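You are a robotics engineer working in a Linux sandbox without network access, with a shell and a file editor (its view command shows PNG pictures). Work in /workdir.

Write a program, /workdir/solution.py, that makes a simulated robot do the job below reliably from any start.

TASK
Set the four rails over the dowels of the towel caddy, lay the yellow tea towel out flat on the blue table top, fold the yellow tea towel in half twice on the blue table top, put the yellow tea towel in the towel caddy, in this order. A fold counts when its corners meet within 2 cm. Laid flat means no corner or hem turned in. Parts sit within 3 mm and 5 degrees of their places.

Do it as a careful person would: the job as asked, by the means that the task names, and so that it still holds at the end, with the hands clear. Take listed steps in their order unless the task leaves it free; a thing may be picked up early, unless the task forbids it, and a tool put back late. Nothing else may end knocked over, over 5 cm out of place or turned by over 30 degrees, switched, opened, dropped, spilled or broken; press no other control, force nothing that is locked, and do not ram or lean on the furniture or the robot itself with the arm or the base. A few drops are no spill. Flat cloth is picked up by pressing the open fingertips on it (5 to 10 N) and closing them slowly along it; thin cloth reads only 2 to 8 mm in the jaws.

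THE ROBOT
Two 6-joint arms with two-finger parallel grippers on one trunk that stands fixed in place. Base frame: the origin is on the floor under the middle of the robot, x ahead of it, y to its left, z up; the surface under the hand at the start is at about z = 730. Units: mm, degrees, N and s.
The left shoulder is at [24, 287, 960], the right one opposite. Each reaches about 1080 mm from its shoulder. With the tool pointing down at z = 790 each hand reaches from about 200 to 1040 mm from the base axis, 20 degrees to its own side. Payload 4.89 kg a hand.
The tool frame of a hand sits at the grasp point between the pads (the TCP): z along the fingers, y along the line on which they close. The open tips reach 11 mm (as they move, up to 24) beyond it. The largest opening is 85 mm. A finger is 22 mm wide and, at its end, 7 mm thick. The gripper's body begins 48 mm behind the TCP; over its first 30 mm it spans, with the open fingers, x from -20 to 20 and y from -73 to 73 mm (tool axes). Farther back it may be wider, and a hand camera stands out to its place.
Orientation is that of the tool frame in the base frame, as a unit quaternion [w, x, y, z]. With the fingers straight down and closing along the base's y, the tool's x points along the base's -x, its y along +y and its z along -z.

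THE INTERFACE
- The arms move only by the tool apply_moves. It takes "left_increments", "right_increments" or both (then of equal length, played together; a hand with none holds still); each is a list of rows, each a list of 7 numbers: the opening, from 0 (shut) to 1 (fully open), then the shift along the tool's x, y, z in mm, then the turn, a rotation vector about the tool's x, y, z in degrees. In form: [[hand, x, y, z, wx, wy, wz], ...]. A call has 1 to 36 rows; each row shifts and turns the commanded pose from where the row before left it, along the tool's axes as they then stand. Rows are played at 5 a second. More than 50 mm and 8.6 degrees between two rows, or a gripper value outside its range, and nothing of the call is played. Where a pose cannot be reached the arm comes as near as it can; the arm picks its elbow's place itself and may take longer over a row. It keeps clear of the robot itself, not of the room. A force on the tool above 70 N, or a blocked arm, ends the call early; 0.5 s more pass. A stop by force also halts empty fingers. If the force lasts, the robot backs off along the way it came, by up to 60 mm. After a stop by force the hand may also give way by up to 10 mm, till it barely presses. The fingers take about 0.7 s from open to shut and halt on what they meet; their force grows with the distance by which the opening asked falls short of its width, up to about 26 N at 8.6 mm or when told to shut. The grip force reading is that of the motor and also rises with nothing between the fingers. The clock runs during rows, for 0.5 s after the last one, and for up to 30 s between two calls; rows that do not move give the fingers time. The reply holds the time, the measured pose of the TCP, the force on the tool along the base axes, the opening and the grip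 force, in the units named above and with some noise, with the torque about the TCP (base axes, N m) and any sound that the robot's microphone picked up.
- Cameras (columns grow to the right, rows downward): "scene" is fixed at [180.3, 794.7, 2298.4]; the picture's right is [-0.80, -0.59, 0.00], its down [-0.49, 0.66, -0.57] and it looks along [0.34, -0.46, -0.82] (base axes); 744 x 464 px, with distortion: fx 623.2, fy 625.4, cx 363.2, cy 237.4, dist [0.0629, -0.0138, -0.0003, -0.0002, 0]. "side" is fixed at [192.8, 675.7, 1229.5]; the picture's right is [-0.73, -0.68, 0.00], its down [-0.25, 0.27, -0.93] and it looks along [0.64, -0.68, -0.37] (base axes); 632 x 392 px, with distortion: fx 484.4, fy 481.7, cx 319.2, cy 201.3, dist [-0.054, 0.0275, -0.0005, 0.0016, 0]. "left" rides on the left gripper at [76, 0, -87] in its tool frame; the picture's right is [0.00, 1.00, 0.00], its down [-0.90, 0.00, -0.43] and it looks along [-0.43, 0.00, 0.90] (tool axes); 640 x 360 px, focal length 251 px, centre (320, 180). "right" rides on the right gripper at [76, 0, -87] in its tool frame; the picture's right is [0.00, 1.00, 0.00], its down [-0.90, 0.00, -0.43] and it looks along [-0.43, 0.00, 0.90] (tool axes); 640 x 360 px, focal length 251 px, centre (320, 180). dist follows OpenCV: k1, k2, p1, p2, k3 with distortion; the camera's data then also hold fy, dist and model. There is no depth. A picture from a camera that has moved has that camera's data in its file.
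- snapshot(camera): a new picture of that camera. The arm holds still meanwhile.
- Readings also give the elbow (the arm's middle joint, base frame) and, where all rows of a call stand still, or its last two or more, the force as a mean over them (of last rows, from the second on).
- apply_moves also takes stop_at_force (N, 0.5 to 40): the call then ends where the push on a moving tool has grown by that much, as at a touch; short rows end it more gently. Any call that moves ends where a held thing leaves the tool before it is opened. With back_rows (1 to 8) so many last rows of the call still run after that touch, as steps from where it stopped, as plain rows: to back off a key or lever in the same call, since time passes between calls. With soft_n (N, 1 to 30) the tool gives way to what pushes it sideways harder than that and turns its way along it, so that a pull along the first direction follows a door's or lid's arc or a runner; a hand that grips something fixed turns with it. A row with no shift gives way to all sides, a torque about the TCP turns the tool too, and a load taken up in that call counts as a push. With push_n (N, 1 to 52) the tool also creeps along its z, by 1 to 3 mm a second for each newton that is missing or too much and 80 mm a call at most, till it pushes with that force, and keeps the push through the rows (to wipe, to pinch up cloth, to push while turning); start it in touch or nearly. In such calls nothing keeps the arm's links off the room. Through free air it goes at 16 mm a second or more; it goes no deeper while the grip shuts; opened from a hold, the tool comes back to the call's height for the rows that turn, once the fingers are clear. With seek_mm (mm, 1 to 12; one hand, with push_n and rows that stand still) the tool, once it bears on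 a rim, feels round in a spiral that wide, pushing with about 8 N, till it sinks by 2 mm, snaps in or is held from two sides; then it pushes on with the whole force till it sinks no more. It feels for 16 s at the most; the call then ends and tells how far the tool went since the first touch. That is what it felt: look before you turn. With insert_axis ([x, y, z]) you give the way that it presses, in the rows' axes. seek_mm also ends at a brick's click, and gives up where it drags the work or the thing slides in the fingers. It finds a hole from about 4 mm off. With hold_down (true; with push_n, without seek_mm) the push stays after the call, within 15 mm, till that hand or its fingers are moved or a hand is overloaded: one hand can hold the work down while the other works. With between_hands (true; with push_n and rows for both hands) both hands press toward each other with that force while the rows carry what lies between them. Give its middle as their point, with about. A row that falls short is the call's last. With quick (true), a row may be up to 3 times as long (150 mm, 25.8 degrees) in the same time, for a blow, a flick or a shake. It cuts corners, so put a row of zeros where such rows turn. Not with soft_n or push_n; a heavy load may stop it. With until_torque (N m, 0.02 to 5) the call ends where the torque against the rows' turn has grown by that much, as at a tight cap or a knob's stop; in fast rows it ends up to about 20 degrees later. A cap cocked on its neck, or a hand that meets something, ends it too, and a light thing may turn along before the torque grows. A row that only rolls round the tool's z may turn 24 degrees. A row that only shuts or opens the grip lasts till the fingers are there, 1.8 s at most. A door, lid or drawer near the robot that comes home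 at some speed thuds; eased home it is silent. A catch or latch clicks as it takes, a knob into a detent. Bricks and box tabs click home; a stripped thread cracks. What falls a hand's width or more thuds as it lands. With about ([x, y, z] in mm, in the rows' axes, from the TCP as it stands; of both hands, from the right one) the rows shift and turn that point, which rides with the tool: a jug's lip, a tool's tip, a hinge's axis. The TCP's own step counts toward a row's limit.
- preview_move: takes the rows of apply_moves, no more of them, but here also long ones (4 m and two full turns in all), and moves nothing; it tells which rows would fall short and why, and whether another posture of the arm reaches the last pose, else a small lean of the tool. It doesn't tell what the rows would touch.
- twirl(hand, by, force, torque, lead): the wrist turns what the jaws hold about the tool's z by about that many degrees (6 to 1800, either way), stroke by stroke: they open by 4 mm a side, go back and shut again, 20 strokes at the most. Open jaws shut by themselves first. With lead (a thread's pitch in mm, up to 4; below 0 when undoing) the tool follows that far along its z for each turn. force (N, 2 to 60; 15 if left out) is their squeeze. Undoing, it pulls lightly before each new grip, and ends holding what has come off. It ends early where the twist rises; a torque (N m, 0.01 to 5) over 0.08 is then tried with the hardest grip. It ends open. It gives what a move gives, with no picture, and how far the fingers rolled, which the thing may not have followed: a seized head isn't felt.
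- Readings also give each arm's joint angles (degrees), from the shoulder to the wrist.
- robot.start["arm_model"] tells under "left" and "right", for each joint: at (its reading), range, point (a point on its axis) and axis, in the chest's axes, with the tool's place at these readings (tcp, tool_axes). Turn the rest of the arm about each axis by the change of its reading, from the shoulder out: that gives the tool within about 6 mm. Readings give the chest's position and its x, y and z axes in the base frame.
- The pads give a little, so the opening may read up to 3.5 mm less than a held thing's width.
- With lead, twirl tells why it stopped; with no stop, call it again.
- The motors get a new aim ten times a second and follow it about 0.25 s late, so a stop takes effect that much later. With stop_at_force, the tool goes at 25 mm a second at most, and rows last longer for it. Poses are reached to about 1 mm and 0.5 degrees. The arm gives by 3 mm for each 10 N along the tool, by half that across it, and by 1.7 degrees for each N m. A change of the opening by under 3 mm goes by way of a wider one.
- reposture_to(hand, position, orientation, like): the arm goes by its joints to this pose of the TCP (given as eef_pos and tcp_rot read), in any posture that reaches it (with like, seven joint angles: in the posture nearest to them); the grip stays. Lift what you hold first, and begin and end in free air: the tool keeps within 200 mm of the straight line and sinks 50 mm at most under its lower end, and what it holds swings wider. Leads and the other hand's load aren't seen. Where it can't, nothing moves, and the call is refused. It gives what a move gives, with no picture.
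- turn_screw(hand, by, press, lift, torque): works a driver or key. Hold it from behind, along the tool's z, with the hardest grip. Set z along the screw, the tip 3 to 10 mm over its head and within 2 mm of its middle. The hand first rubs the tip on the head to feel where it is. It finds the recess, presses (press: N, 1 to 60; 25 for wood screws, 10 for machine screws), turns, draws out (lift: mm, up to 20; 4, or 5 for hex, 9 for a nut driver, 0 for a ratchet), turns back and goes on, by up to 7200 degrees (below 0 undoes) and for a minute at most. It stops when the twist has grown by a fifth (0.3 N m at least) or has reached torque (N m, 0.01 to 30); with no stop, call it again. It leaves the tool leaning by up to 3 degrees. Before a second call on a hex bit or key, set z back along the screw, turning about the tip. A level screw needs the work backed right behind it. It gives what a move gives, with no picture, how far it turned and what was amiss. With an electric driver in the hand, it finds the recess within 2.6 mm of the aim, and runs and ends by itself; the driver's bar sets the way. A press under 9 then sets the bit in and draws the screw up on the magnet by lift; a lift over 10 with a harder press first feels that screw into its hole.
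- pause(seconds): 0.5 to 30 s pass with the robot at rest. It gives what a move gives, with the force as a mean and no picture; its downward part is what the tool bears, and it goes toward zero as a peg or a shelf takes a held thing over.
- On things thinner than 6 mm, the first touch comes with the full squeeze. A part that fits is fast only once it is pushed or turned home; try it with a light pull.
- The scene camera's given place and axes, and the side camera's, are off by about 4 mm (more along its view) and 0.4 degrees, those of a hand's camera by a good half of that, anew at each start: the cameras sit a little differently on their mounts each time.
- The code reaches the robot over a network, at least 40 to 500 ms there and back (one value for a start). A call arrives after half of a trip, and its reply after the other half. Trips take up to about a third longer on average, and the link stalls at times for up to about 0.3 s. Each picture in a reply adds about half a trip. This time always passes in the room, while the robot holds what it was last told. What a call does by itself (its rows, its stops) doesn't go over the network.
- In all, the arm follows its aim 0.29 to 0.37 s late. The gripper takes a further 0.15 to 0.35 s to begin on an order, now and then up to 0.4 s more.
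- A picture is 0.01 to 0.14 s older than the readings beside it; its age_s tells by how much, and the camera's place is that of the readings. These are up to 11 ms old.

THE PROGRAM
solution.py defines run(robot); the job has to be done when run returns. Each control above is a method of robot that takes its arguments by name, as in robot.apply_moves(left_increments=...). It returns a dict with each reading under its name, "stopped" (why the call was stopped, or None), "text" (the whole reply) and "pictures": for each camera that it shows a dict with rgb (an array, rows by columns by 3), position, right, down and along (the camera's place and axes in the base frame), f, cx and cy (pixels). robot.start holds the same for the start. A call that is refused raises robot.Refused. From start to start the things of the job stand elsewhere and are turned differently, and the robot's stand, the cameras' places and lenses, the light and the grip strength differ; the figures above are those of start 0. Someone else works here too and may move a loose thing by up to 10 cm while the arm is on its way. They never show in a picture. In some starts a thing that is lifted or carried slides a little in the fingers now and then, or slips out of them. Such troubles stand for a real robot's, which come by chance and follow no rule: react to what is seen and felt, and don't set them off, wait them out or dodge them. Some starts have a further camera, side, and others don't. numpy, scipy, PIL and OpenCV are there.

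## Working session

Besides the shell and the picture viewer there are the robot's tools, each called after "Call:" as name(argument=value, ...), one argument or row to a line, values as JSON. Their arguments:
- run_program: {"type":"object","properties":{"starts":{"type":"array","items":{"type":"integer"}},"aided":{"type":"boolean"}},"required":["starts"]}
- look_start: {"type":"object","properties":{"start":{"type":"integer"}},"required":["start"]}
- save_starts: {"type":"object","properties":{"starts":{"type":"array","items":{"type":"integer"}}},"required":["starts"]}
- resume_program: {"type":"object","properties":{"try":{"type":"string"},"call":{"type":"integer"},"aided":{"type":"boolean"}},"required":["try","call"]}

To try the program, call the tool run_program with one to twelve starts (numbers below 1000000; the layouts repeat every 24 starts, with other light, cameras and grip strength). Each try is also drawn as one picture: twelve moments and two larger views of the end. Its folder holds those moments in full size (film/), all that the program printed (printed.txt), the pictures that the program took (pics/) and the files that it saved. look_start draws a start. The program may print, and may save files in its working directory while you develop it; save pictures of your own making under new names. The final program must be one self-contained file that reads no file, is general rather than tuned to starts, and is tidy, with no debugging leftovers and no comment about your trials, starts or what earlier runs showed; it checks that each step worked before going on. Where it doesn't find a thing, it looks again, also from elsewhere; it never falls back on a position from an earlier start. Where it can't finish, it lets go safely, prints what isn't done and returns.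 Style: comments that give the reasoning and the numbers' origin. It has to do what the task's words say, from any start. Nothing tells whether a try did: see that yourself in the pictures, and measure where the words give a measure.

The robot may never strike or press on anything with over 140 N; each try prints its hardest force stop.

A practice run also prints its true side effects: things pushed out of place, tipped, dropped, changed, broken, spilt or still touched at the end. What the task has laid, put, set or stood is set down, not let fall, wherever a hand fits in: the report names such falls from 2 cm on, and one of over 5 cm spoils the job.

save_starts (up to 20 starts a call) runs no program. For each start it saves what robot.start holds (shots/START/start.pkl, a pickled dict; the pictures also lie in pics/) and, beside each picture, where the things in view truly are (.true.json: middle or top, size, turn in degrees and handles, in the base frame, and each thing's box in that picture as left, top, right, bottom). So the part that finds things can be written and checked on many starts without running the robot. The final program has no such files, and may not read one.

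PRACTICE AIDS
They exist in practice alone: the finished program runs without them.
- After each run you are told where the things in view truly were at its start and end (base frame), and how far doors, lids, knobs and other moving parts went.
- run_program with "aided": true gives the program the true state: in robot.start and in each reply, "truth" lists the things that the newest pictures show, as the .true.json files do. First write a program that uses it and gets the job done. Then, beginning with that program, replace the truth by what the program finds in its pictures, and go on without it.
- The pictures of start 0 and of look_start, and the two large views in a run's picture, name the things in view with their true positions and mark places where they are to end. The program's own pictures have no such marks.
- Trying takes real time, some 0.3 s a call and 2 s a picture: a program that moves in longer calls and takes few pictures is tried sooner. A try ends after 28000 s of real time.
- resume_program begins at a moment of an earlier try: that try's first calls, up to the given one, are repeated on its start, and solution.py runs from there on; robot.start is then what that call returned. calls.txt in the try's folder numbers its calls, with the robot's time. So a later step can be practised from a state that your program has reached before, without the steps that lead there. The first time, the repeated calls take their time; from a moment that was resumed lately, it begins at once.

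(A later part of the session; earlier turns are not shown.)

```bash
cd /workdir; cat dev/p2_vision.py
```

```text
# ---------------------------------------------------------------- seeing

TABLE = 730.0                          # height of the table top, as the task gives it
# Sizes of the things, in mm. The dowels stand 140 apart, half a rail's thickness inside each edge.
BOARD = np.array([316.0, 248.0])
BOARD_TOP = TABLE + 12
DOWEL_LENGTH = 14.0
RAIL_LENGTH, RAIL_THICK, RAIL_HEIGHT = 220.0, 16.0, 40.0
HOLE_PITCH = 140.0
TOWEL = np.array([496.0, 356.0])


def rotation2(degrees):
    return turn(UP, degrees)[:2, :2]


def across(v):
    return np.array([-v[1], v[0]])


class View:
    """One picture of a hand camera, with its geometry and its colours."""

    def __init__(self, picture, mount=np.zeros(6), table_colour=None, opening=FULL_OPENING):
        self.picture = picture
        self.rgb = np.asarray(picture["rgb"]).astype(np.float32)
        self.f, self.centre = picture["f"], np.array([picture["cx"], picture["cy"]]) - 0.5
        self.remount(mount)
        # The own fingers reach up to row 215; wide open, they leave a window between them.
        self.clear = np.zeros(self.rgb.shape[:2], np.float32)
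        self.clear[1:200, 1:-1] = 1
        if opening > 80:
            self.clear[200:330, 245:395] = 1
        # Colours are log ratios to the table's blue, which cancels each camera's cast and gain.
        soft = cv2.GaussianBlur(self.rgb, (0, 0), 0.8) + 4
        self.table_colour = self.bluest(soft) if table_colour is None else table_colour
        red, self.light, blue = np.moveaxis(np.log(soft / self.table_colour), 2, 0)
        self.redness, self.yellowness = red - self.light, self.light - blue

    def remount(self, mount):
        """Apply a correction (shift in mm, turn in degrees, camera axes) to the camera's given place."""
        axes = np.array([self.picture[k] for k in ("right", "down", "along")], float).T
        self.position = np.array(self.picture["position"], float) + axes @ mount[:3]
        self.axes = axes @ Rotation.from_rotvec(mount[3:], degrees=True).as_matrix()

    def bluest(self, soft):
        colours = soft[:200].reshape(-1, 3)
        warmth = np.log(colours[:, 0] / colours[:, 2])
        return np.median(colours[warmth < np.percentile(warmth, 12) + 0.1], axis=0)

    def pixel(self, xy, z):
        xy = np.asarray(xy, float)
        points = np.concatenate([xy, np.broadcast_to(z, xy.shape[:-1])[..., None]], axis=-1)
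        d = (points - self.position) @ self.axes
        return self.centre + self.f * d[..., :2] / np.maximum(d[..., 2:], 1e-3)

    def ray(self, uv):
        uv = (np.asarray(uv, float) - self.centre) / self.f
        return np.concatenate([uv, np.ones(uv.shape[:-1] + (1,))], axis=-1) @ self.axes.T

    def ground(self, uv, z):
        d = self.ray(uv)
        return self.position[:2] + d[..., :2] * (z - self.position[2]) / np.minimum(d[..., 2:], -1e-3)

    def read(self, image, xy, z):
        """An image's values where the points (xy, z) appear; zero outside the picture."""
        uv = self.pixel(xy, z)
        return ndimage.map_coordinates(image.astype(np.float32), [uv[..., 1], uv[..., 0]], order=1)

    def sees(self, xy, z):
        return self.read(self.clear, xy, z) > 0.99

    def hide_rail(self, middle, yaw, top, margin=0.0):
        """Take what a rail covers, and a margin round its foot, out of the usable part of the picture."""
        signs = np.array([[1, 1], [1, -1], [-1, -1], [-1, 1]])
        head, foot = (middle + signs * (np.array([RAIL_LENGTH, RAIL_THICK]) / 2 + m) @ rotation2(-yaw) for m in (0, margin))
        outline = np.vstack([self.pixel(head, top), self.pixel(foot, top - RAIL_HEIGHT)])
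        cv2.fillConvexPoly(self.clear, cv2.convexHull(np.clip(outline, -9999, 9999).round().astype(np.int32)), 0.0)

    # Against the table the board measures redness 0.4 and yellowness 0.55, a rail 0.45 and 0.35,
    # the towel 0.4 and 0.85. Glare and shade move these by some 0.15.
    def warm(self):
        return np.clip((self.redness + self.yellowness - 0.35) / 0.4, 0, 1)

    def paleness(self):
        return self.yellowness + 0.2 * self.light

    def brown(self, board):
        """How much each pixel looks like a rail, which is at least 0.24 less pale than the `board`."""
        return np.clip((self.redness - 0.15) / 0.17, 0, 1) * np.clip((board - self.paleness() - 0.07) / 0.14, 0, 1)


def grid(low, high, cell):
    """World xy of the cells of a plan view; rows run along x and columns along y."""
    return np.stack(np.meshgrid(*(np.arange(a, b, cell) for a, b in zip(low, high)), indexing="ij"), axis=-1)


def spot_patch(view, image, size, z, low=(560, -800), high=(960, 600), cell=4.0):
    """(x, y, yaw) and contrast of the rectangle of this size that stands out most from its rim."""
    reach = cell * np.ceil((np.linalg.norm(size) / 2 + 16) / cell)
    plan = grid(np.array(low) - reach, np.array(high) + reach, cell)
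    seen = view.sees(plan, z).astype(np.float32)
    values = view.read(image, plan, z) * seen
    allowed = ((plan >= low) & (plan <= high)).all(-1)
    cells = grid([-reach] * 2, [reach + 1] * 2, cell)

    def mean(part, least_seen):
        total, share = (cv2.filter2D(a, -1, part / part.sum()) for a in (values, seen))
        return total / np.maximum(share, least_seen)

    best, highest = np.zeros(3), -np.inf
    for yaw in np.arange(-90, 90, cell * 0.75):
        local = cells @ rotation2(yaw)
        outside = (np.abs(local) - np.array(size) / 2).max(-1)
        rim = (outside > 0) & (outside < 16)
        # Each half of the rim counts by itself, or the border of a large patch would pass too.
        rims = np.maximum(mean(rim & (local[..., 1] > 0), 0.4), mean(rim & (local[..., 1] < 0), 0.4))
        score = np.where(allowed, mean(outside < 0, 0.75) - rims, -np.inf)
        if score.max() > highest:
            best, highest = np.r_[plan.reshape(-1, 2)[score.argmax()], yaw], score.max()
    return best, highest


def board_edges(view, pose, search):
    """Pixels on the outline of the board's top within `search` mm of `pose`, and each one's side."""
    pixels, sides = [], []
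    steps = np.arange(-search - 3, search + 3.1, 0.25)
    for side in range(4):
        out = direction(pose[2] + 90 * side)
        half, span = BOARD[side % 2] / 2, BOARD[1 - side % 2] / 2
        along = np.arange(4 - span, span - 3, 2.0)
        along = along[np.abs(np.abs(along) - HOLE_PITCH / 2) > 9]
        lines = pose[:2] + along[:, None, None] * across(out) + (half + steps)[:, None] * out
        # Red falls off from the bright top both to the table and to the board's own side face.
        red = view.read(view.rgb[..., 0], lines, BOARD_TOP)
        pixel_mm = np.linalg.norm(at(pose[:2] + half * out, BOARD_TOP) - view.position) / view.f
        fall = -ndimage.gaussian_filter1d(red, 2.5 * pixel_mm, axis=1, order=1)
        wood = view.read(view.warm(), lines - 2 * pixel_mm * out, BOARD_TOP)
        for line, drop, on_board, seen in zip(lines, fall, wood, view.sees(lines, BOARD_TOP)):
            k = 12 + np.argmax(drop[12:-12])
            peak = np.clip(drop[k - 12:k + 13] - drop[k] / 2, 0, None)
            if seen[k - 12:k + 13].all() and seen[len(seen) // 2] and on_board[k - 12] > 0.5 and drop[k] * pixel_mm > 1.5:
                pixels.append(view.pixel(peak @ line[k - 12:k + 13] / peak.sum(), BOARD_TOP))
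                sides.append(side)
    return np.reshape(pixels, (-1, 2)), np.array(sides, int)


def edge_misfit(view, pose, pixels, sides):
    """How far outside the board's outline at `pose` the edge pixels lie, in pixels."""
    points = view.ground(pixels, BOARD_TOP)
    out = direction(pose[2] + 90 * sides).T
    distance = np.hypot(np.linalg.norm(points - view.position[:2], axis=1), view.position[2] - BOARD_TOP)
    return (((points - pose[:2]) * out).sum(1) - BOARD[sides % 2] / 2) * view.f / distance


def fit_board(views, pose, mount, free_mount=False, searches=(14, 5, 3)):
    """Fit the board's pose, and if asked the camera's mount, to its outline in these views.

    Also returns how many edge points agree with the result on each side, and their share of all.
    """
    x = np.r_[pose, mount, -0.2]
    prior = np.r_[pose, np.zeros(6), -0.2]
    # The task puts a hand camera's error at some 2.5 mm and 0.25 degrees; the last unknown is
    # the fraction of a pixel by which blur moves every edge.
    slack = np.r_[3, 3, 1, np.full(3, 2.5), np.full(3, 0.25), 0.2]
    free = np.r_[np.ones(3), np.full(7, free_mount)].astype(bool)
    for search in searches:
        edges = [board_edges(v, x[:3], search) for v in views]

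        def misfit(values):
            x[free] = values
            for v in views:
                v.remount(x[3:9])
            errors = [edge_misfit(v, x[:3], *e) - x[9] for v, e in zip(views, edges)]
            return np.concatenate([0.3 * (x - prior) / slack * free] + errors)

        fit = optimize.least_squares(misfit, x[free], loss="soft_l1" if search > 5 else "cauchy", f_scale=0.3)
        good = np.abs(misfit(fit.x)[len(x):]) < 0.7
    sides = np.concatenate([e[1] for e in edges])
    return x[:3], x[3:9], np.bincount(sides[good], minlength=4), good.sum() / max(len(good), 1)


def find_holes(view, z, low, high):
    """Middles and contrasts of the dark round spots, of a rail hole's size, on the plane at height z."""
    plan = grid(low, high, 1.0)
    light = view.read(np.log(view.rgb[..., 0] + 6), plan, z)
    xx, yy, xy = (9 * ndimage.gaussian_filter(light, 3.0, order=o) for o in ((2, 0), (0, 2), (1, 1)))
    # The smaller curvature is large in a pit only, not in the dark gap between two rails.
    pit = (xx + yy) / 2 - np.hypot((xx - yy) / 2, xy)
    pit *= ndimage.binary_erosion(view.sees(plan, z), iterations=5)
    holes = []
    for i, j in np.argwhere((pit == ndimage.maximum_filter(pit, 9)) & (pit > 0.04)):
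        near = np.s_[i - 4:i + 5, j - 4:j + 5]
        weight = np.clip(pit[near] - pit[i, j] / 2, 0, None)
        holes.append((np.tensordot(weight, plan[near], 2) / weight.sum(), pit[i, j]))
    return holes


Rail = collections.namedtuple("Rail", "middle yaw top")


def find_rails(view, z, low, high):
    """The upright rails whose tops are at z: two holes at the right pitch, joined by dark wood."""
    holes = find_holes(view, z, low, high)
    pairs = []
    for (i, (a, first)), (j, (b, second)) in itertools.combinations(enumerate(holes), 2):
        error = abs(np.linalg.norm(b - a) - HOLE_PITCH)
        if error > 4:
            continue
        along = unit(b - a)
        top = (a + b) / 2 + grid([-56, -4], [57, 5], 4.0) @ np.array([along, across(along)])
        rims = np.array([p + 7.5 * s * along for p in (a, b) for s in (-1, 1)])
        reddish = np.mean(view.read(view.redness, top, z) > 0.22)
        dark = np.median(view.read(view.light, top, z)) < 0 and np.median(view.read(view.yellowness, top, z)) < 0.55
        even = np.std(view.read(view.light, top, z))
        if reddish > 0.9 and dark and view.read(view.redness, rims, z).min() > 0.18:
            pairs.append((min(first, second) * (1 - error / 8) / (1 + 5 * even), i, j, (a + b) / 2, heading(along)))
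    rails, used = [], set()
    for score, i, j, middle, yaw in sorted(pairs, key=lambda pair: -pair[0]):
        if score > 0.045 and not {i, j} & used:
            used |= {i, j}
            rails.append(Rail(middle, wrap(yaw, 180), z))
    return rails


def held_hole(view, expected, along, z):
    """Middle of a held rail's hole near `expected`, by its rim: what shows through it may be dark or light."""
    centres = expected + grid([-16, -2], [16.1, 2.1], 0.25) @ np.array([along, across(along)])
    spokes = direction(np.arange(0, 360, 15)).T
    inner, outer = (np.stack([view.read(image, centres[:, :, None] + radius * spokes, z)
                              for image in (view.light, view.light + view.redness)]) for radius in (3.9, 5.1))
    # The share of the rim that shows a step in brightness: over 0.75 at a hole, under 0.45 on plain wood.
    score = np.minimum(np.abs(outer - inner).max(0) / 0.15, 1).mean(-1)
    return centres[score > 0.93 * score.max()].mean(0) if score.max() > 0.58 else None


def held_top(view, middle, along, z):
    """Height of a held rail's top, expected near z, from how wide it looks below the camera."""
    steps = np.arange(5, 11.5, 0.1)
    spine = middle + np.r_[-84:-77, -62:-36][:, None, None] * along
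    half = []
    for side in (-1, 1):
        lines = spine + side * steps[:, None] * across(along)
        colours = np.stack([view.read(np.log(view.rgb[..., k] + 8), lines, z) for k in range(3)], axis=-1)
        change = np.linalg.norm(ndimage.gaussian_filter1d(colours, 3, axis=1, order=1), axis=-1)
        half.append(steps[change.argmax(1)])
    return view.position[2] - (view.position[2] - z) * RAIL_THICK / np.median(half[0] + half[1])
```

```bash
cd /workdir; cat dev/p1_motion.py; cat dev/p7_job.py; cat dev/xlib.py; cat dev/ex24.py
```

```text
import collections
import contextlib
import copy
import itertools

import numpy as np
import cv2
from scipy import ndimage, optimize, spatial
from scipy.spatial.transform import Rotation

HANDS = ("left", "right")
DOWN = np.diag([-1.0, 1.0, -1.0])      # fingers down, closing along the base's y
UP = np.array([0.0, 0.0, 1.0])
FULL_OPENING = 85.0
CAMERA = np.array([76.0, 0.0, -87.0])  # a hand camera's place in its tool frame


class Trouble(Exception):
    """A step did not work; the caller looks again and tries anew."""


class Slipped(Trouble):
    """What a hand held has left it."""


class Missed(Trouble):
    """A grip did not take, and nothing has been lifted."""


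def unit(v):
    v = np.asarray(v, float)
    return v / np.linalg.norm(v)


def turn(axis, degrees):
    return Rotation.from_rotvec(unit(axis) * degrees, degrees=True).as_matrix()


def heading(v):
    return np.degrees(np.arctan2(v[1], v[0]))


def direction(degrees):
    return np.array([np.cos(np.radians(degrees)), np.sin(np.radians(degrees))])


def wrap(degrees, period=360.0):
    return (degrees + period / 2) % period - period / 2


def at(xy, z):
    return np.array([xy[0], xy[1], z], float)


def facing(yaw, tilt=0.0):
    """Tool down with its camera looking along `yaw`, then tipped that way about the closing line."""
    return turn(UP, yaw) @ turn([0, 1, 0], -tilt) @ DOWN


class Arms:
    """Absolute moves for both hands on top of the robot's relative rows."""

    def __init__(self, robot):
        self.robot = robot
        self.now = dict(robot.start)
        self.aim = {h: self.pose(h) for h in HANDS}
        self.opening = {h: FULL_OPENING if self.width(h) > 20 else 0.0 for h in HANDS}
        self.base = {"left": np.array([60., 420, 960]), "right": np.array([60., -420, 960])}

    def pose(self, hand):
        w, x, y, z = self.now[hand + "_tcp_rot"]
        return np.array(self.now[hand + "_eef_pos"]), Rotation.from_quat([x, y, z, w]).as_matrix()

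    def width(self, hand):
        return self.now[hand + "_grip_width"]

    def force(self, hand):
        return np.array(self.now[hand + "_contact_force"])

    def stretch(self, hand, p, R):
        """How far upper arm and forearm (817 mm together) must reach for this pose."""
        side = 1 if hand == "right" else -1
        wrist = np.asarray(p) - 242 * R[:, 2] - self.base[hand]
        plane = np.arctan2(wrist[1], wrist[0]) - side * np.arcsin(134 / np.hypot(*wrist[:2]))
        across = np.array([-np.sin(plane), np.cos(plane), 0])
        return np.linalg.norm(wrist - side * 134 * across - 100 * unit(np.cross(R[:, 2], across)))

    def tilt_for(self, poses, most):
        """The least tipping about the closing line that best brings all these (hand, position, yaw) within reach."""
        return min(range(0, most + 1, 5), key=lambda tilt: max(800, *(self.stretch(h, p, facing(yaw, tilt)) for h, p, yaw in poses)))

    def lean(self, hand, p, R=DOWN, axis=None, limit=795):
        """R, tipped outward (about `axis`, if given) just as far as reaching p calls for."""
        out = np.asarray(p) - self.base[hand]
        outward = np.array([out[1], -out[0], 0.0])
        axis = outward if axis is None else axis * np.sign(axis @ outward)
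        choices = [turn(axis, t) @ R for t in range(0, 88, 3)]
        reach = np.array([self.stretch(hand, p, c) for c in choices])
        return choices[int(np.argmax(reach <= max(limit, reach.min())))]

    def send(self, rows, **options):
        try:
            reply = self.robot.apply_moves(**{h + "_increments": r for h, r in rows.items()}, **options)
        except self.robot.Refused as refused:
            raise Trouble(str(refused)) from refused
        self.now.update(reply)
        return reply

    def rows(self, routes, step):
        rows = {h: [] for h in routes}
        state = {h: (*self.aim[h], self.opening[h]) for h in routes}
        for leg in zip(*routes.values()):
            legs, count = {}, 1
            for h, goal in zip(routes, leg):
                goal = list(goal) + [None] * (3 - len(goal))
                p, R, opening = (old if new is None else new for old, new in zip(state[h], goal))
                spin = Rotation.from_matrix(state[h][1].T @ R).as_rotvec(degrees=True)
                shift = np.asarray(p, float) - state[h][0]
                legs[h] = (shift, spin, state[h][1], opening)
                count = max(count, int(np.ceil(np.linalg.norm(shift) / step)), int(np.ceil(np.linalg.norm(spin) / 8.4)))
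                state[h] = (np.asarray(p, float), R, opening)
            for h, (shift, spin, R, opening) in legs.items():
                for _ in range(count):
                    rows[h].append([float(v) for v in (opening / FULL_OPENING, *(R.T @ shift / count), *(spin / count))])
                    R = R @ Rotation.from_rotvec(spin / count, degrees=True).as_matrix()
        return rows, state

    def follow(self, routes, step=48.0, rest=0, **options):
        """Play waypoints (position, orientation, opening; None keeps one) for one or both hands."""
        rows, goal = self.rows(routes, step)
        for h in rows:
            rows[h] += [[rows[h][-1][0]] + [0.0] * 6] * rest
            self.opening[h] = goal[h][2]
        for first in range(0, len(next(iter(rows.values()))), 36):
            reply = self.send({h: r[first:first + 36] for h, r in rows.items()}, **options)
            short = "out of reach" in reply["text"]
            if reply["stopped"] or short:
                break
        why = reply["stopped"] or ""
        if "passed its limit" in why:
            self.now.update(self.robot.pause(seconds=1.0))          # the arm backs off after these readings
        for h in routes:
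            astray = np.linalg.norm(self.pose(h)[0] - goal[h][0]) > 9
            self.aim[h] = self.pose(h) if astray or short or why or "push_n" in options else goal[h][:2]
            if rest:                                                # settled: take up what the long moves have missed
                self.aim[h] = self.pose(h)[0], self.aim[h][1]
            LOG(h, "%.1f" % np.degrees(Rotation.from_matrix(goal[h][1].T @ self.pose(h)[1]).magnitude()), np.round(goal[h][0], 1), reply[h + "_eef_pos"], reply[h + "_contact_force"], reply[h + "_grip_width"], reply[h + "_grip_force"], reply["time"], N[0], (reply["stopped"] or "")[:70])
        if short:
            raise Trouble([line for line in reply["text"].split("\n") if "out of reach" in line][0])
        if "left the tool" in why:
            raise Slipped(why)
        if why and "as much as was asked" not in why:
            raise Trouble(why)
        return bool(why)

    def go(self, hand, p=None, R=None, opening=None, **options):
        return self.follow({hand: [(p, R, opening)]}, **options)

    def trim(self, hand, p, R, within=0.35):
        """The arm lands up to 3 mm off its aim; nudge it until the readings agree."""
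        for _ in range(4):
            self.aim[hand] = q, Q = self.pose(hand)
            if np.linalg.norm((q - p)[:2]) < within and Rotation.from_matrix(Q.T @ R).magnitude() * 70 < within:
                return
            self.go(hand, p, R)

    def rise(self, hand, z, **options):
        p = self.aim[hand][0]
        self.go(hand, at(p, max(p[2], z)), **options)

    def get_clear(self, hand, z):
        """Open and rise after trouble, whatever else is reported on the way."""
        for _ in range(3):
            with contextlib.suppress(Trouble):
                if self.opening[hand] < 25:
                    self.go(hand, opening=self.width(hand) + 25)
                p, R = self.aim[hand]
                if p[2] < z:
                    self.go(hand, at(p, z), self.lean(hand, at(p, z), R, limit=805))
                return

    def press(self, hand, force, rows=3, **options):
        """Push straight down with this force. Ending early is the normal outcome of a seek."""
        down = [float(v) for v in self.pose(hand)[1].T @ -UP]
        still = [[self.opening[hand] / FULL_OPENING] + [0.0] * 6] * rows
        reply = self.send({hand: still}, push_n=force, insert_axis=down, **options)
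        self.aim[hand] = self.pose(hand)
        LOG(hand, "press", force, options, reply[hand + "_eef_pos"], reply[hand + "_contact_force"], reply["time"], (reply["stopped"] or "")[:80])


# ---------------------------------------------------------------- the job

STEPS = ("setting the four rails", "laying the towel out flat", "folding it twice", "putting it in the caddy")


class Job:
    def __init__(self, robot):
        self.station = Station(robot)
        self.rails = Rails(self.station)
        self.cloth = None
        self.open_steps = STEPS

    def work(self):
        for hand in HANDS:
            self.station.calibrate(hand)
        self.rails.run()
        self.open_steps = STEPS[1:]
        NOTE("RAILS", self.station.arms.now["time"])
        self.work_towel()
        self.open_steps = STEPS[:1]
        self.station.find_caddy()
        for side in range(4):
            self.rails.check_seat(slot(self.station.caddy, side))

    def work_towel(self):
        """A fold that has gone wrong cannot be mended, so the towel is then spread and folded anew."""
        holder = None
        for _ in range(5):
            if holder is None:
                with contextlib.suppress(Trouble):                  # the towel may be lying over the caddy
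                    self.station.find_caddy()
                self.cloth = Cloth(self.station)
            flat = Spreader(self.cloth).run(holder)
            NOTE("FLAT", self.station.arms.now["time"])
            folder = Folder(self.cloth)
            try:
                self.open_steps = STEPS[2:]
                packet = folder.fold(flat)
                self.open_steps = STEPS[3:]
                return folder.put_away(packet)
            except Trouble as trouble:
                print("folding:", trouble); NOTE("TROUBLE", str(trouble)[:110])
                holder = self.cloth.recover()
                self.open_steps = STEPS[1:]
        raise Trouble("the folds do not come out right")

    def run(self):
        try:
            self.work()
            print("The rails are set, and the towel lies folded in the caddy."); NOTE("DONE", self.station.arms.now["time"])
        except Trouble as trouble:
            print("Not done: %s (%s)." % (", ".join(self.open_steps), trouble)); NOTE("GAVE UP", trouble)
            with contextlib.suppress(Trouble):
                self.cloth.put_down() if self.cloth else self.rails.free_hands()
        for hand in HANDS:
            with contextlib.suppress(Trouble):
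                self.station.park(hand)


def run(robot):
    Job(robot).run()
import time
LOGS=[]
def LOG(*a): open("moves.log","a").write(" ".join(map(str,a))+"\n")
Z=730
def things(a,name): return [t for t in a.now['truth'] if t['name']==name]
def snap(a,c):
    r=a.robot.snapshot(camera=c); a.now.update(r); return r['pictures'][c]
def tw(a,c='scene'):
    snap(a,c); t=things(a,'yellow tea towel')
    if not t: snap(a,'scene'); t=things(a,'yellow tea towel')
    t=t[0]; C=np.array(t['own_corners']); print('TOWEL',C.astype(int).tolist(),t['lies_open'],t['top_z'],[round(np.linalg.norm(C[i]-C[i-1])) for i in range(4)],'call',N[0]); return C
N=[0]; LIMIT=[1e9]
class Stop(Exception): pass
class Count:
    def __init__(s,r): s.r=r; s.start=r.start; s.Refused=r.Refused
    def __getattr__(s,k):
        def f(**kw):
            N[0]+=1; r=getattr(s.r,k)(**kw)
            if r.get('time',0)>LIMIT[0]: NOTE('END'); raise Stop()
            return r
        return f
def pinch(a,spots,w=40,force=7,rows=3,lift=40):
    a.follow({h:[(at(p,840),R,w),(at(p,768),)] for h,(p,R) in spots.items()})
    for h,(p,R) in spots.items():
        a.go(h,at(p,735),step=6,stop_at_force=4,rest=0)
        a.follow({h:[(None,None,w*(1-i/rows)) for i in range(rows+1)]},push_n=force)
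        a.go(h,a.aim[h][0]+[0,0,8])
    a.follow({h:[(a.aim[h][0]+[0,0,lift],)] for h in spots})
    print('PINCH',[a.width(h) for h in spots])
def drag(a,h,p,q,R=DOWN,force=4,w=0):
    R=a.lean(h,at(p,750),R)
    a.follow({h:[(at(p,840),R,w),(at(p,768),)]})
    a.go(h,at(p,735),step=6,stop_at_force=3,rest=0)
    a.go(h,at(q,a.aim[h][0][2]),step=10,push_n=force)
    a.go(h,a.aim[h][0]+[0,0,60])
def hem_pinch(a,h,E,v,bite,w,rise,force=7,rows=3,yaw=None,lift=30,end=None):
    """E hem point, v outward unit; inner finger `rise` higher than the outer."""
    u=np.array([v[1],-v[0]]); R0=facing(heading(u) if yaw is None else yaw)
    def RR(w): return turn([u[0],u[1],0],-np.degrees(np.arcsin(rise/(max(w,end or w0)+7))))@R0
    w0=w
    R=RR(w); P=at(E-v*(bite-w/2),0)-R[:,2]*20*[1,1,0]
    a.follow({h:[(at(P,820),R,w),(at(P,766),)]})
    a.go(h,at(P,735),step=6,stop_at_force=4,rest=0)
    a.follow({h:[(None,None,w)]*2},push_n=force,rest=3)
    print('  touch z',a.pose(h)[0][2],'F',a.force(h),'torque',np.array(a.now[h+'_torque'])[:2]@u)
    a.follow({h:[(None,RR(w*(1-i/rows)),w*(1-i/rows)) for i in range(1,rows+1)]},push_n=force)
    z=a.pose(h)[0]; w1=a.width(h)
    a.go(h,a.aim[h][0]+[0,0,lift],R0)
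    print('PINCH',(bite,w,rise,force),z,w1,a.width(h))
    return P[:2]
np.set_printoptions(suppress=True,linewidth=200)
def NOTE(*a): open("notes.log","a").write("[%d] "%N[0]+" ".join(map(str,a))+"\n")
def run(robot):
    import traceback
    try: main(Count(robot))
    except Stop: pass
    except Exception as e:
        open("trace.log","w").write(traceback.format_exc()); print("CRASH",repr(e)[:150],N[0])
ST=[None]
def SHOW(view,o):
    z=TABLE+3
    img=np.stack([view.read(view.rgb[...,k],o.plan,z) for k in (2,1,0)],-1).astype(np.uint8)
    img[o.mask & ~ndimage.binary_erosion(o.mask)]=(0,0,255)
    cv2.imwrite("o%04d.png"%N[0],img[::-1,::-1])
def TRUTH(tag,cam=None):
    a=ST[0].arms
    if 'truth' not in a.now: return
    if cam: snap(a,cam)
    t=things(a,'yellow tea towel')
    if not t: return NOTE('TRUE',tag,'unseen')
    t=t[0]; C=np.array(t['own_corners'])
    NOTE('TRUE',tag,str(C.astype(int).tolist()).replace(' ',''),t['lies_open'],t['top_z'],[round(np.linalg.norm(C[i]-C[i-1])) for i in range(4)])
    return C
def SNAP(c=None):
    a=ST[0].arms; snap(a,c if c else 'side' if 'side' in a.robot.start['pictures'] else 'scene')
def begin(robot):
    st=Station(robot); ST[0]=st
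    st.park('left'); st.find_caddy(); st.park('right')
    try: st.calibrate('left')
    except Trouble as e: NOTE('TROUBLE',e)
    return st
def SHOW2(view,mask,tip):
    img=view.rgb[...,::-1].astype(np.uint8).copy(); img[mask & ~ndimage.binary_erosion(mask)]=(0,0,255)
    if tip is not None: cv2.circle(img,tuple(int(v) for v in view.pixel(tip[:2],tip[2])),5,(0,255,0),1)
    cv2.imwrite("h%04d.png"%N[0],img[::-1,::-1])
def REP(o):
    m,ang,size=o.box(); e=o.side(-1)
    NOTE('SEEN box',m.round(),round(ang,1),size.round(),'area',round(o.area/TOWEL.prod(),2),'slack',round(o.slack(),1),'bl',round(o.bluntness(),1),'xmin',round(o.rim[:,0].min()),'hem',o.hems().round().astype(int).tolist(),round(o.stray(*e)))
    TRUTH('')
def SHOW3(view,m):
    plan=grid(m-150,m+150,1.5); img=np.stack([view.read(view.rgb[...,k],plan,TABLE+6) for k in (2,1,0)],-1).astype(np.uint8)
    cv2.rectangle(img,(70,70),(130,130),(0,0,255),1); cv2.imwrite("s%04d.png"%N[0],img[::-1,::-1])
def main(robot):
    LIMIT[0]=1500
    j=Job(robot); ST[0]=j.station; j.run()
```

```bash
cd /workdir; cat dev/p6_fold.py; cat dev/p4_outline.py
```

```text
# ---------------------------------------------------------------- folding and putting away

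STRIP = TOWEL / [1, 2]
PACKET = TOWEL / 2


class Folder:
    """Folds the flat towel, long hem to long hem and then end to end, and lays it in the caddy."""

    def __init__(self, cloth):
        self.cloth, self.station = cloth, cloth.station

    def fold(self, flat):
        """Both folds; returns the outline of the packet."""
        self.attempt(self.first_fold, flat, TOWEL)
        strip = self.measure(STRIP)
        for _ in range(3):
            if abs(wrap(strip.box()[1], 180)) > 12:
                self.swing_strip(strip)
                strip = self.measure(STRIP)
        self.attempt(self.second_fold, strip, STRIP)
        packet = self.measure(PACKET)
        self.station.look("left", packet.box()[0] + [20, 0], 340); NOTE("CLOSE left"); TRUTH("close")
        return packet

    def put_away(self, packet):
        self.swing_packet(packet)
        self.station.park("left")
        self.station.find_caddy()
        self.cloth.measure_top()
        self.attempt(self.stow, self.measure(PACKET), PACKET)
        self.station.park("left")
        caddy = self.station.caddy
        stowed = Outline(self.station.look("right", caddy[:2], 470), self.cloth.top, BOARD_TOP + 8)
        beyond = (np.abs((stowed.rim - caddy[:2]) @ rotation2(caddy[2])) - BOARD / 2 + RAIL_THICK).max()
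        SHOW(self.station.view("right"), stowed); REP(stowed); NOTE("STOWED", round(beyond, 1))
        self.station.look("right", caddy[:2] + [20, 0], 340); NOTE("CLOSE right"); TRUTH("close")
        if beyond > 8 or stowed.area < 0.65 * PACKET.prod():
            raise Trouble("the towel does not lie folded inside the caddy")

    def attempt(self, step, outline, size):
        """A missed grip leaves the towel as it was, so the step is tried again after a new look."""
        for _ in range(3):
            try:
                NOTE("STEP", step.__name__)
                return step(outline)
            except Missed as missed:
                print("folding:", missed); NOTE("MISSED", missed)
                self.cloth.recover()
                outline = self.measure(size)
        raise Trouble("the towel cannot be gripped")

    def measure(self, size):
        """The towel's outline, if it has this size; corners that miss each other make it larger."""
        self.station.park("right")
        outline = self.cloth.survey()
        if np.abs(outline.box()[2] - size).max() > 19:
            raise Trouble("the towel's corners do not meet")
        return outline

    def first_fold(self, flat):
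        """Hung from the middles of its short hems, the towel falls into two equal halves."""
        cloth = self.cloth
        far, near = flat.side(1), flat.side(-1)
        middles = (far + near) / 2
        left = unit(middles[0] - middles[1])
        grip = {h: m - 14 * SIDE[h] * left for h, m in zip(HANDS, middles)}
        for h in HANDS:
            cloth.pinch(h, grip[h], heading(-left), opening=52)
        span, (x, y) = np.linalg.norm(grip["left"] - grip["right"]) - 4, middles.mean(0)
        R = {h: pitched(h, 0, splay=0) for h in HANDS}
        cloth.abreast(y, span, R, (x - cloth.near, 40), (x - cloth.near, 185))
        # Any slack in the crease would be laid down as a pleat.
        span = cloth.stretch(span + 30) - 2
        cloth.iron(cloth.lane, span, R, STRIP[1], STRIP[1] + 12)
        cloth.let_go(*HANDS, away=(30, 0), opening=20)

    def swing_strip(self, strip):
        """Turn the strip by a quarter, so that one end can be taken at the table's edge."""
        cloth = self.cloth
        middle, angle, _ = strip.box()
        angle = wrap(angle - 45, 180) + 45
        goal = np.array([cloth.near + 260, cloth.middle])
        # The fingertips turn with the cloth, or they would twist it. It gets away from the edge early.
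        cloth.draw(**{h: [(middle + np.sin(k * np.pi / 2) * (goal - middle) + arm * direction((1 - k) * angle), -k * angle)
                          for k in np.linspace(0, 1, 7)] for h, arm in (("left", 90), ("right", -160))})

    def second_fold(self, strip):
        """Take the near end and carry it over to the far one."""
        cloth = self.cloth
        y, span = cloth.take_near_side(strip, layers=2, overhang=29)
        cloth.lift_near_side(y, span, (-50, 130, 35), (-70, 225, 20), (30, 240, 0))
        ends = cloth.outline(self.station.view("left")).side(1)
        left = unit(ends[0] - ends[1])
        ahead = -across(left)
        NOTE("far", ends.round().tolist()); TRUTH("arc2")
        R = {h: turn(UP, heading(ahead)) @ pitched(h, 0) for h in HANDS}

        def toward(corner, *way, **options):
            # Blur puts a rim 3 mm too far out and a tip 3 mm too far in, so the grip is nearer the rim than planned.
            goal = {"left": corner - (INSET - 6) * left, "right": corner - (INSET - 6 + span) * left}
            # A hand that must lean forward to reach has one finger lower, and stays higher by as much.
            # The crease on the right lies thicker than the hems on the left.
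            more = {h: 15 * abs(cloth.reach(h, goal[h], 0, R[h])[1][2, 1]) + 2 * (h == "right") for h in HANDS}
            cloth.carry(**{h: [(goal[h] - short * ahead, z + more[h], R[h]) for short, z in way] for h in HANDS}, rest=1, **options)

        toward(ends[0], (140, 170), (85, 85), step=20)
        # The lower half may have been drawn along on the way, so its corner is found once more.
        corner = cloth.outline(self.station.view("left")).corner(ahead + 0.6 * left).tip
        NOTE("far", corner.round()); TRUTH("arc2")
        toward(corner if np.linalg.norm(corner - ends[0]) < 60 else ends[0], (39, 14), step=10, stop_at_force=15)
        cloth.let_go(*HANDS, away=52 * ahead, rise=-2, opening=19)

    def swing_packet(self, packet):
        """Turn the packet's open end to the table's edge: held there, none of its four layers can shift."""
        cloth = self.cloth
        middle, angle, _ = packet.box()
        by = 180 - wrap(angle, 180)
        turning = np.array([cloth.near + 165, cloth.middle])
        cloth.draw(opening=FULL_OPENING, left=[(middle, -90), (turning, -80), (turning, by - 90), (turning - [15, 40], by - 90)])

    def stow(self, packet):
        """Draw the packet into the caddy over its near rail."""
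        cloth, caddy = self.cloth, self.station.caddy
        y, span = cloth.take_near_side(packet, layers=4, overhang=28)
        cloth.lift_near_side(y, span, (60, 300, 0))
        along = direction(caddy[2])

        def over_caddy(*way, **options):
            cloth.carry(**{h: [(caddy[:2] + x * along + SIDE[h] * span / 2 * across(along), z, turn(UP, caddy[2]) @ pitched(h, 0)) for x, z in way]
                           for h in HANDS}, **options)

        over_caddy((-140, 300), (-180, 300), (-180, 240), (-110, 205), (20, 105), step=20)
        over_caddy((84, 28), step=5, stop_at_force=15)
        TRUTH("down", "left")
        cloth.let_go(*HANDS, away=28 * along, opening=20)


# ---------------------------------------------------------------- seeing the towel

Corner = collections.namedtuple("Corner", "tip inward")


def largest_part(mask, weight=None):
    labels, count = ndimage.label(mask)
    sizes = ndimage.sum(mask if weight is None else weight, labels, np.arange(1, count + 1))
    return labels == 1 + np.argmax(sizes) if count else mask


def within(mask, radius):
    return ndimage.distance_transform_edt(~mask) <= radius if mask.any() else mask


class Top:
    """The free part of the blue table top, left of the caddy, as seen from above."""

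    CELL = 2.0

    def __init__(self, view, middle, right):
        self.low = np.array([middle[0] - 400, right])
        plan = grid(self.low, middle + [340, 520], self.CELL)
        redness, yellowness = view.read(view.redness, plan, TABLE), view.read(view.yellowness, plan, TABLE)
        # Against the blue in this very view, the grey floor is warmer by 0.35, and by 0.2 in its glare.
        warmth, seen = redness + yellowness, view.sees(plan, TABLE)
        warmth -= np.median(np.r_[warmth[seen & (warmth < 0.2)], 0])
        blue = largest_part(ndimage.binary_opening((warmth < 0.17) & seen, iterations=3))
        if blue.mean() < 0.15:
            raise Trouble("the blue table top is not to be seen")
        self.right = right
        # Where the towel covers the edge, the blue begins later; the edge is where most of it begins at once.
        begins = plan[blue & (blue.cumsum(0) == 1) & np.roll(seen, 4, axis=0)][:, 0]
        begins = begins[begins < plan[blue][:, 0].min() + 30]
        if len(begins) < 40:
            raise Trouble("the table's edge is not to be seen")
        together = np.abs(begins - begins[:, None]) < 3
        self.near = begins[together[together.sum(1).argmax()]].mean() - self.CELL / 2
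        self.left = np.percentile(np.where(blue, plan[..., 1], -np.inf).max(1)[blue.any(1)], 70)
        inside = (plan[..., 0] > self.near + 3) & (plan[..., 1] < self.left - 6)
        # Only the back of the top is shared with other things, such as the leaflet.
        self.free = inside & ndimage.binary_fill_holes(within(yellowness > 0.5, 8) | blue | (plan[..., 0] < self.near + 360))
        self.free &= ~within(inside & ~self.free, 2)

    def covers(self, xy):
        return ndimage.map_coordinates(self.free, np.moveaxis((xy - self.low) / self.CELL, -1, 0), order=0)

    def towel_in(self, view, distance):
        """Which pixels show the towel, when it is about this far from the camera."""
        pixels = grid((0, 0), view.clear.shape, 1.0)[..., ::-1]
        on_blue = self.covers(view.ground(pixels, TABLE))
        # Before the blue top, what is warm and bright and lies beside the yellow is one of the white stripes.
        # Elsewhere only the yellow itself tells the towel from paper and floor, and its lack of red from wood.
        pure = (view.yellowness > 0.58) & (view.yellowness - view.redness > 0.27)
        yellow = np.where(on_blue, view.yellowness > 0.46, pure) & (view.redness > 0.1) & (view.clear > 0)
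        yellow = ndimage.binary_opening(yellow, iterations=2) | (yellow & ndimage.binary_erosion(on_blue, iterations=4))
        stripe = 14 * view.f / distance
        beside, bright = within(yellow, 1.8 * stripe), view.light + view.redness
        # In a shadow, bright means brighter than the shaded top around it.
        bare = (on_blue & ~beside) * view.clear
        bright -= np.minimum(cv2.GaussianBlur(bright * bare, (0, 0), 2 * stripe) / (cv2.GaussianBlur(bare, (0, 0), 2 * stripe) + 0.02), 0)
        white = on_blue & beside & (view.yellowness + view.redness > 0.25) & (bright > np.where(view.yellowness > 0.45, 0, 0.2))
        bridged = ~within(~within(yellow, stripe), stripe)
        mask = (bridged | white) & (view.clear > 0)
        # Where a stripe crosses a narrow tip, the parts on either side still belong together.
        return ndimage.binary_fill_holes(mask & largest_part(within(mask, stripe), yellow))


def hanging_corners(view, mask, under, bite):
    """Where to grip the lowest corner of a towel that hangs `under` this xy, or None.

    One view gives only the ray; the point is where that ray passes the line the towel hangs on. Two corners
    may hang equally low, so further choices follow, which favour the one side and the other more and more.
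    """
    rays = view.ray(np.argwhere(mask)[:, ::-1])
    ahead = under - view.position[:2]
    points = view.position + rays * (ahead @ ahead / (rays[:, :2] @ ahead))[:, None]
    points = points[np.linalg.norm(points[:, :2] - under, axis=1) < 160]
    if len(points) < 100:
        return None
    grips = []
    for bias in (0, 0.5, -0.5, 1.1, -1.1):
        tip = points[np.argmin(points[:, 2] + bias * points[:, :2] @ across(unit(ahead)))]
        near = points[np.linalg.norm(points - tip, axis=1) < 1.5 * bite]
        grips.append(tip + bite * unit(near.mean(0) - tip + UP))
    return grips


def stripe_slant(view, xy, radius):
    """Near 1 if the stripes around xy run from near left to far right, near -1 if they run the other way."""
    plan = grid(xy - radius, xy + radius, 1.5)
    stripes = view.read(view.yellowness, plan, TABLE + 6)
    cloth = ndimage.binary_erosion(view.sees(plan, TABLE + 6) & (view.read(view.redness, plan, TABLE + 6) > 0.15), iterations=4)
    dx, dy = (ndimage.gaussian_filter(stripes, 2.0, order=o)[cloth] for o in ((1, 0), (0, 1)))
    return 2 * dx @ dy / (dx @ dx + dy @ dy + 1e-9)


def crossing(starts, points):
    """The point nearest to the rays from `starts` through `points`, and by how much they miss it."""
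    flatten = [np.eye(3) - np.outer(unit(p - s), unit(p - s)) for s, p in zip(starts, points)]
    point = np.linalg.solve(sum(flatten), sum(F @ s for F, s in zip(flatten, starts)))
    return point, max(np.linalg.norm(F @ (point - s)) for F, s in zip(flatten, starts))


class Outline:
    """The lying towel as one view shows it, drawn on the plane at height z."""

    CELL = 1.5

    def __init__(self, view, top, z=TABLE + 3):
        self.plan = plan = grid((top.near - 90, top.right - 300), (top.near + 560, top.left + 200), self.CELL)
        mask = top.towel_in(view, 1.1 * (view.position[2] - z))
        self.mask = largest_part(view.read(mask, plan, z) > 0.5)
        self.points = plan[self.mask]
        self.area = len(self.points) * self.CELL ** 2
        if self.area < 0.02 * TOWEL.prod():
            raise Trouble("the towel is not to be seen")
        self.whole = not (within(self.mask, 3) & ~view.sees(plan, z)).any()
        self.rim = plan[self.mask & ~ndimage.binary_erosion(self.mask)]

    def corner(self, outward):
        """The tip that stands out farthest this way, and the way in from it."""
        tip = self.rim[np.argmax(self.rim @ outward)]
        near = self.points[np.linalg.norm(self.points - tip, axis=1) < 55]
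        return Corner(tip, unit(near.mean(0) - tip))

    def box(self):
        """Middle, heading of the longer side, and (length, width) of the smallest rectangle around it."""
        middle, size, angle = cv2.minAreaRect(self.rim.astype(np.float32))
        return np.array(middle), angle + (90 if size[1] > size[0] else 0), np.sort(size)[::-1]

    def axes(self):
        """The directions of that rectangle's sides that point most nearly ahead and to the left."""
        ahead = direction(wrap(self.box()[1], 90))
        return ahead, across(ahead)

    def side(self, outward):
        """The two ends, left first, of the side that faces the robot (-1) or away from it (1)."""
        ahead, left = self.axes()
        return np.array([self.corner(s * left + 1.5 * outward * ahead).tip for s in (1, -1)])

    def hems(self):
        """The lengths of the far, near, left and right side, from tip to tip."""
        far, near = self.side(1), self.side(-1)
        return np.linalg.norm([far[0] - far[1], near[0] - near[1], *(far - near)], axis=1)

    def stray(self, *points):
        """How far the line through these points strays from the rim."""
        line = np.vstack([np.linspace(a, b, 60) for a, b in zip(points, points[1:])])
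        return spatial.cKDTree(self.rim).query(line)[0].max()

    def slack(self):
        """How far the rectangle around the towel stands off from it; a turned-in corner or hem shows here."""
        corners = cv2.boxPoints(cv2.minAreaRect(self.rim.astype(np.float32)))
        return self.stray(*corners, corners[0])

    def bluntness(self):
        """How much the worst corner lacks of a right angle's tip, judged by the 70 mm of hem on either side."""
        ahead, left = self.axes()
        lacks = []
        for a, b in itertools.product((ahead, -ahead), (left, -left)):
            out = self.rim @ np.array([a, b]).T
            tip = out[np.argmax(out.sum(1))]
            lacks.append((out[(out > tip - 70).all(1)].max(0) - tip).sum() / np.sqrt(2))
        return max(lacks)
```

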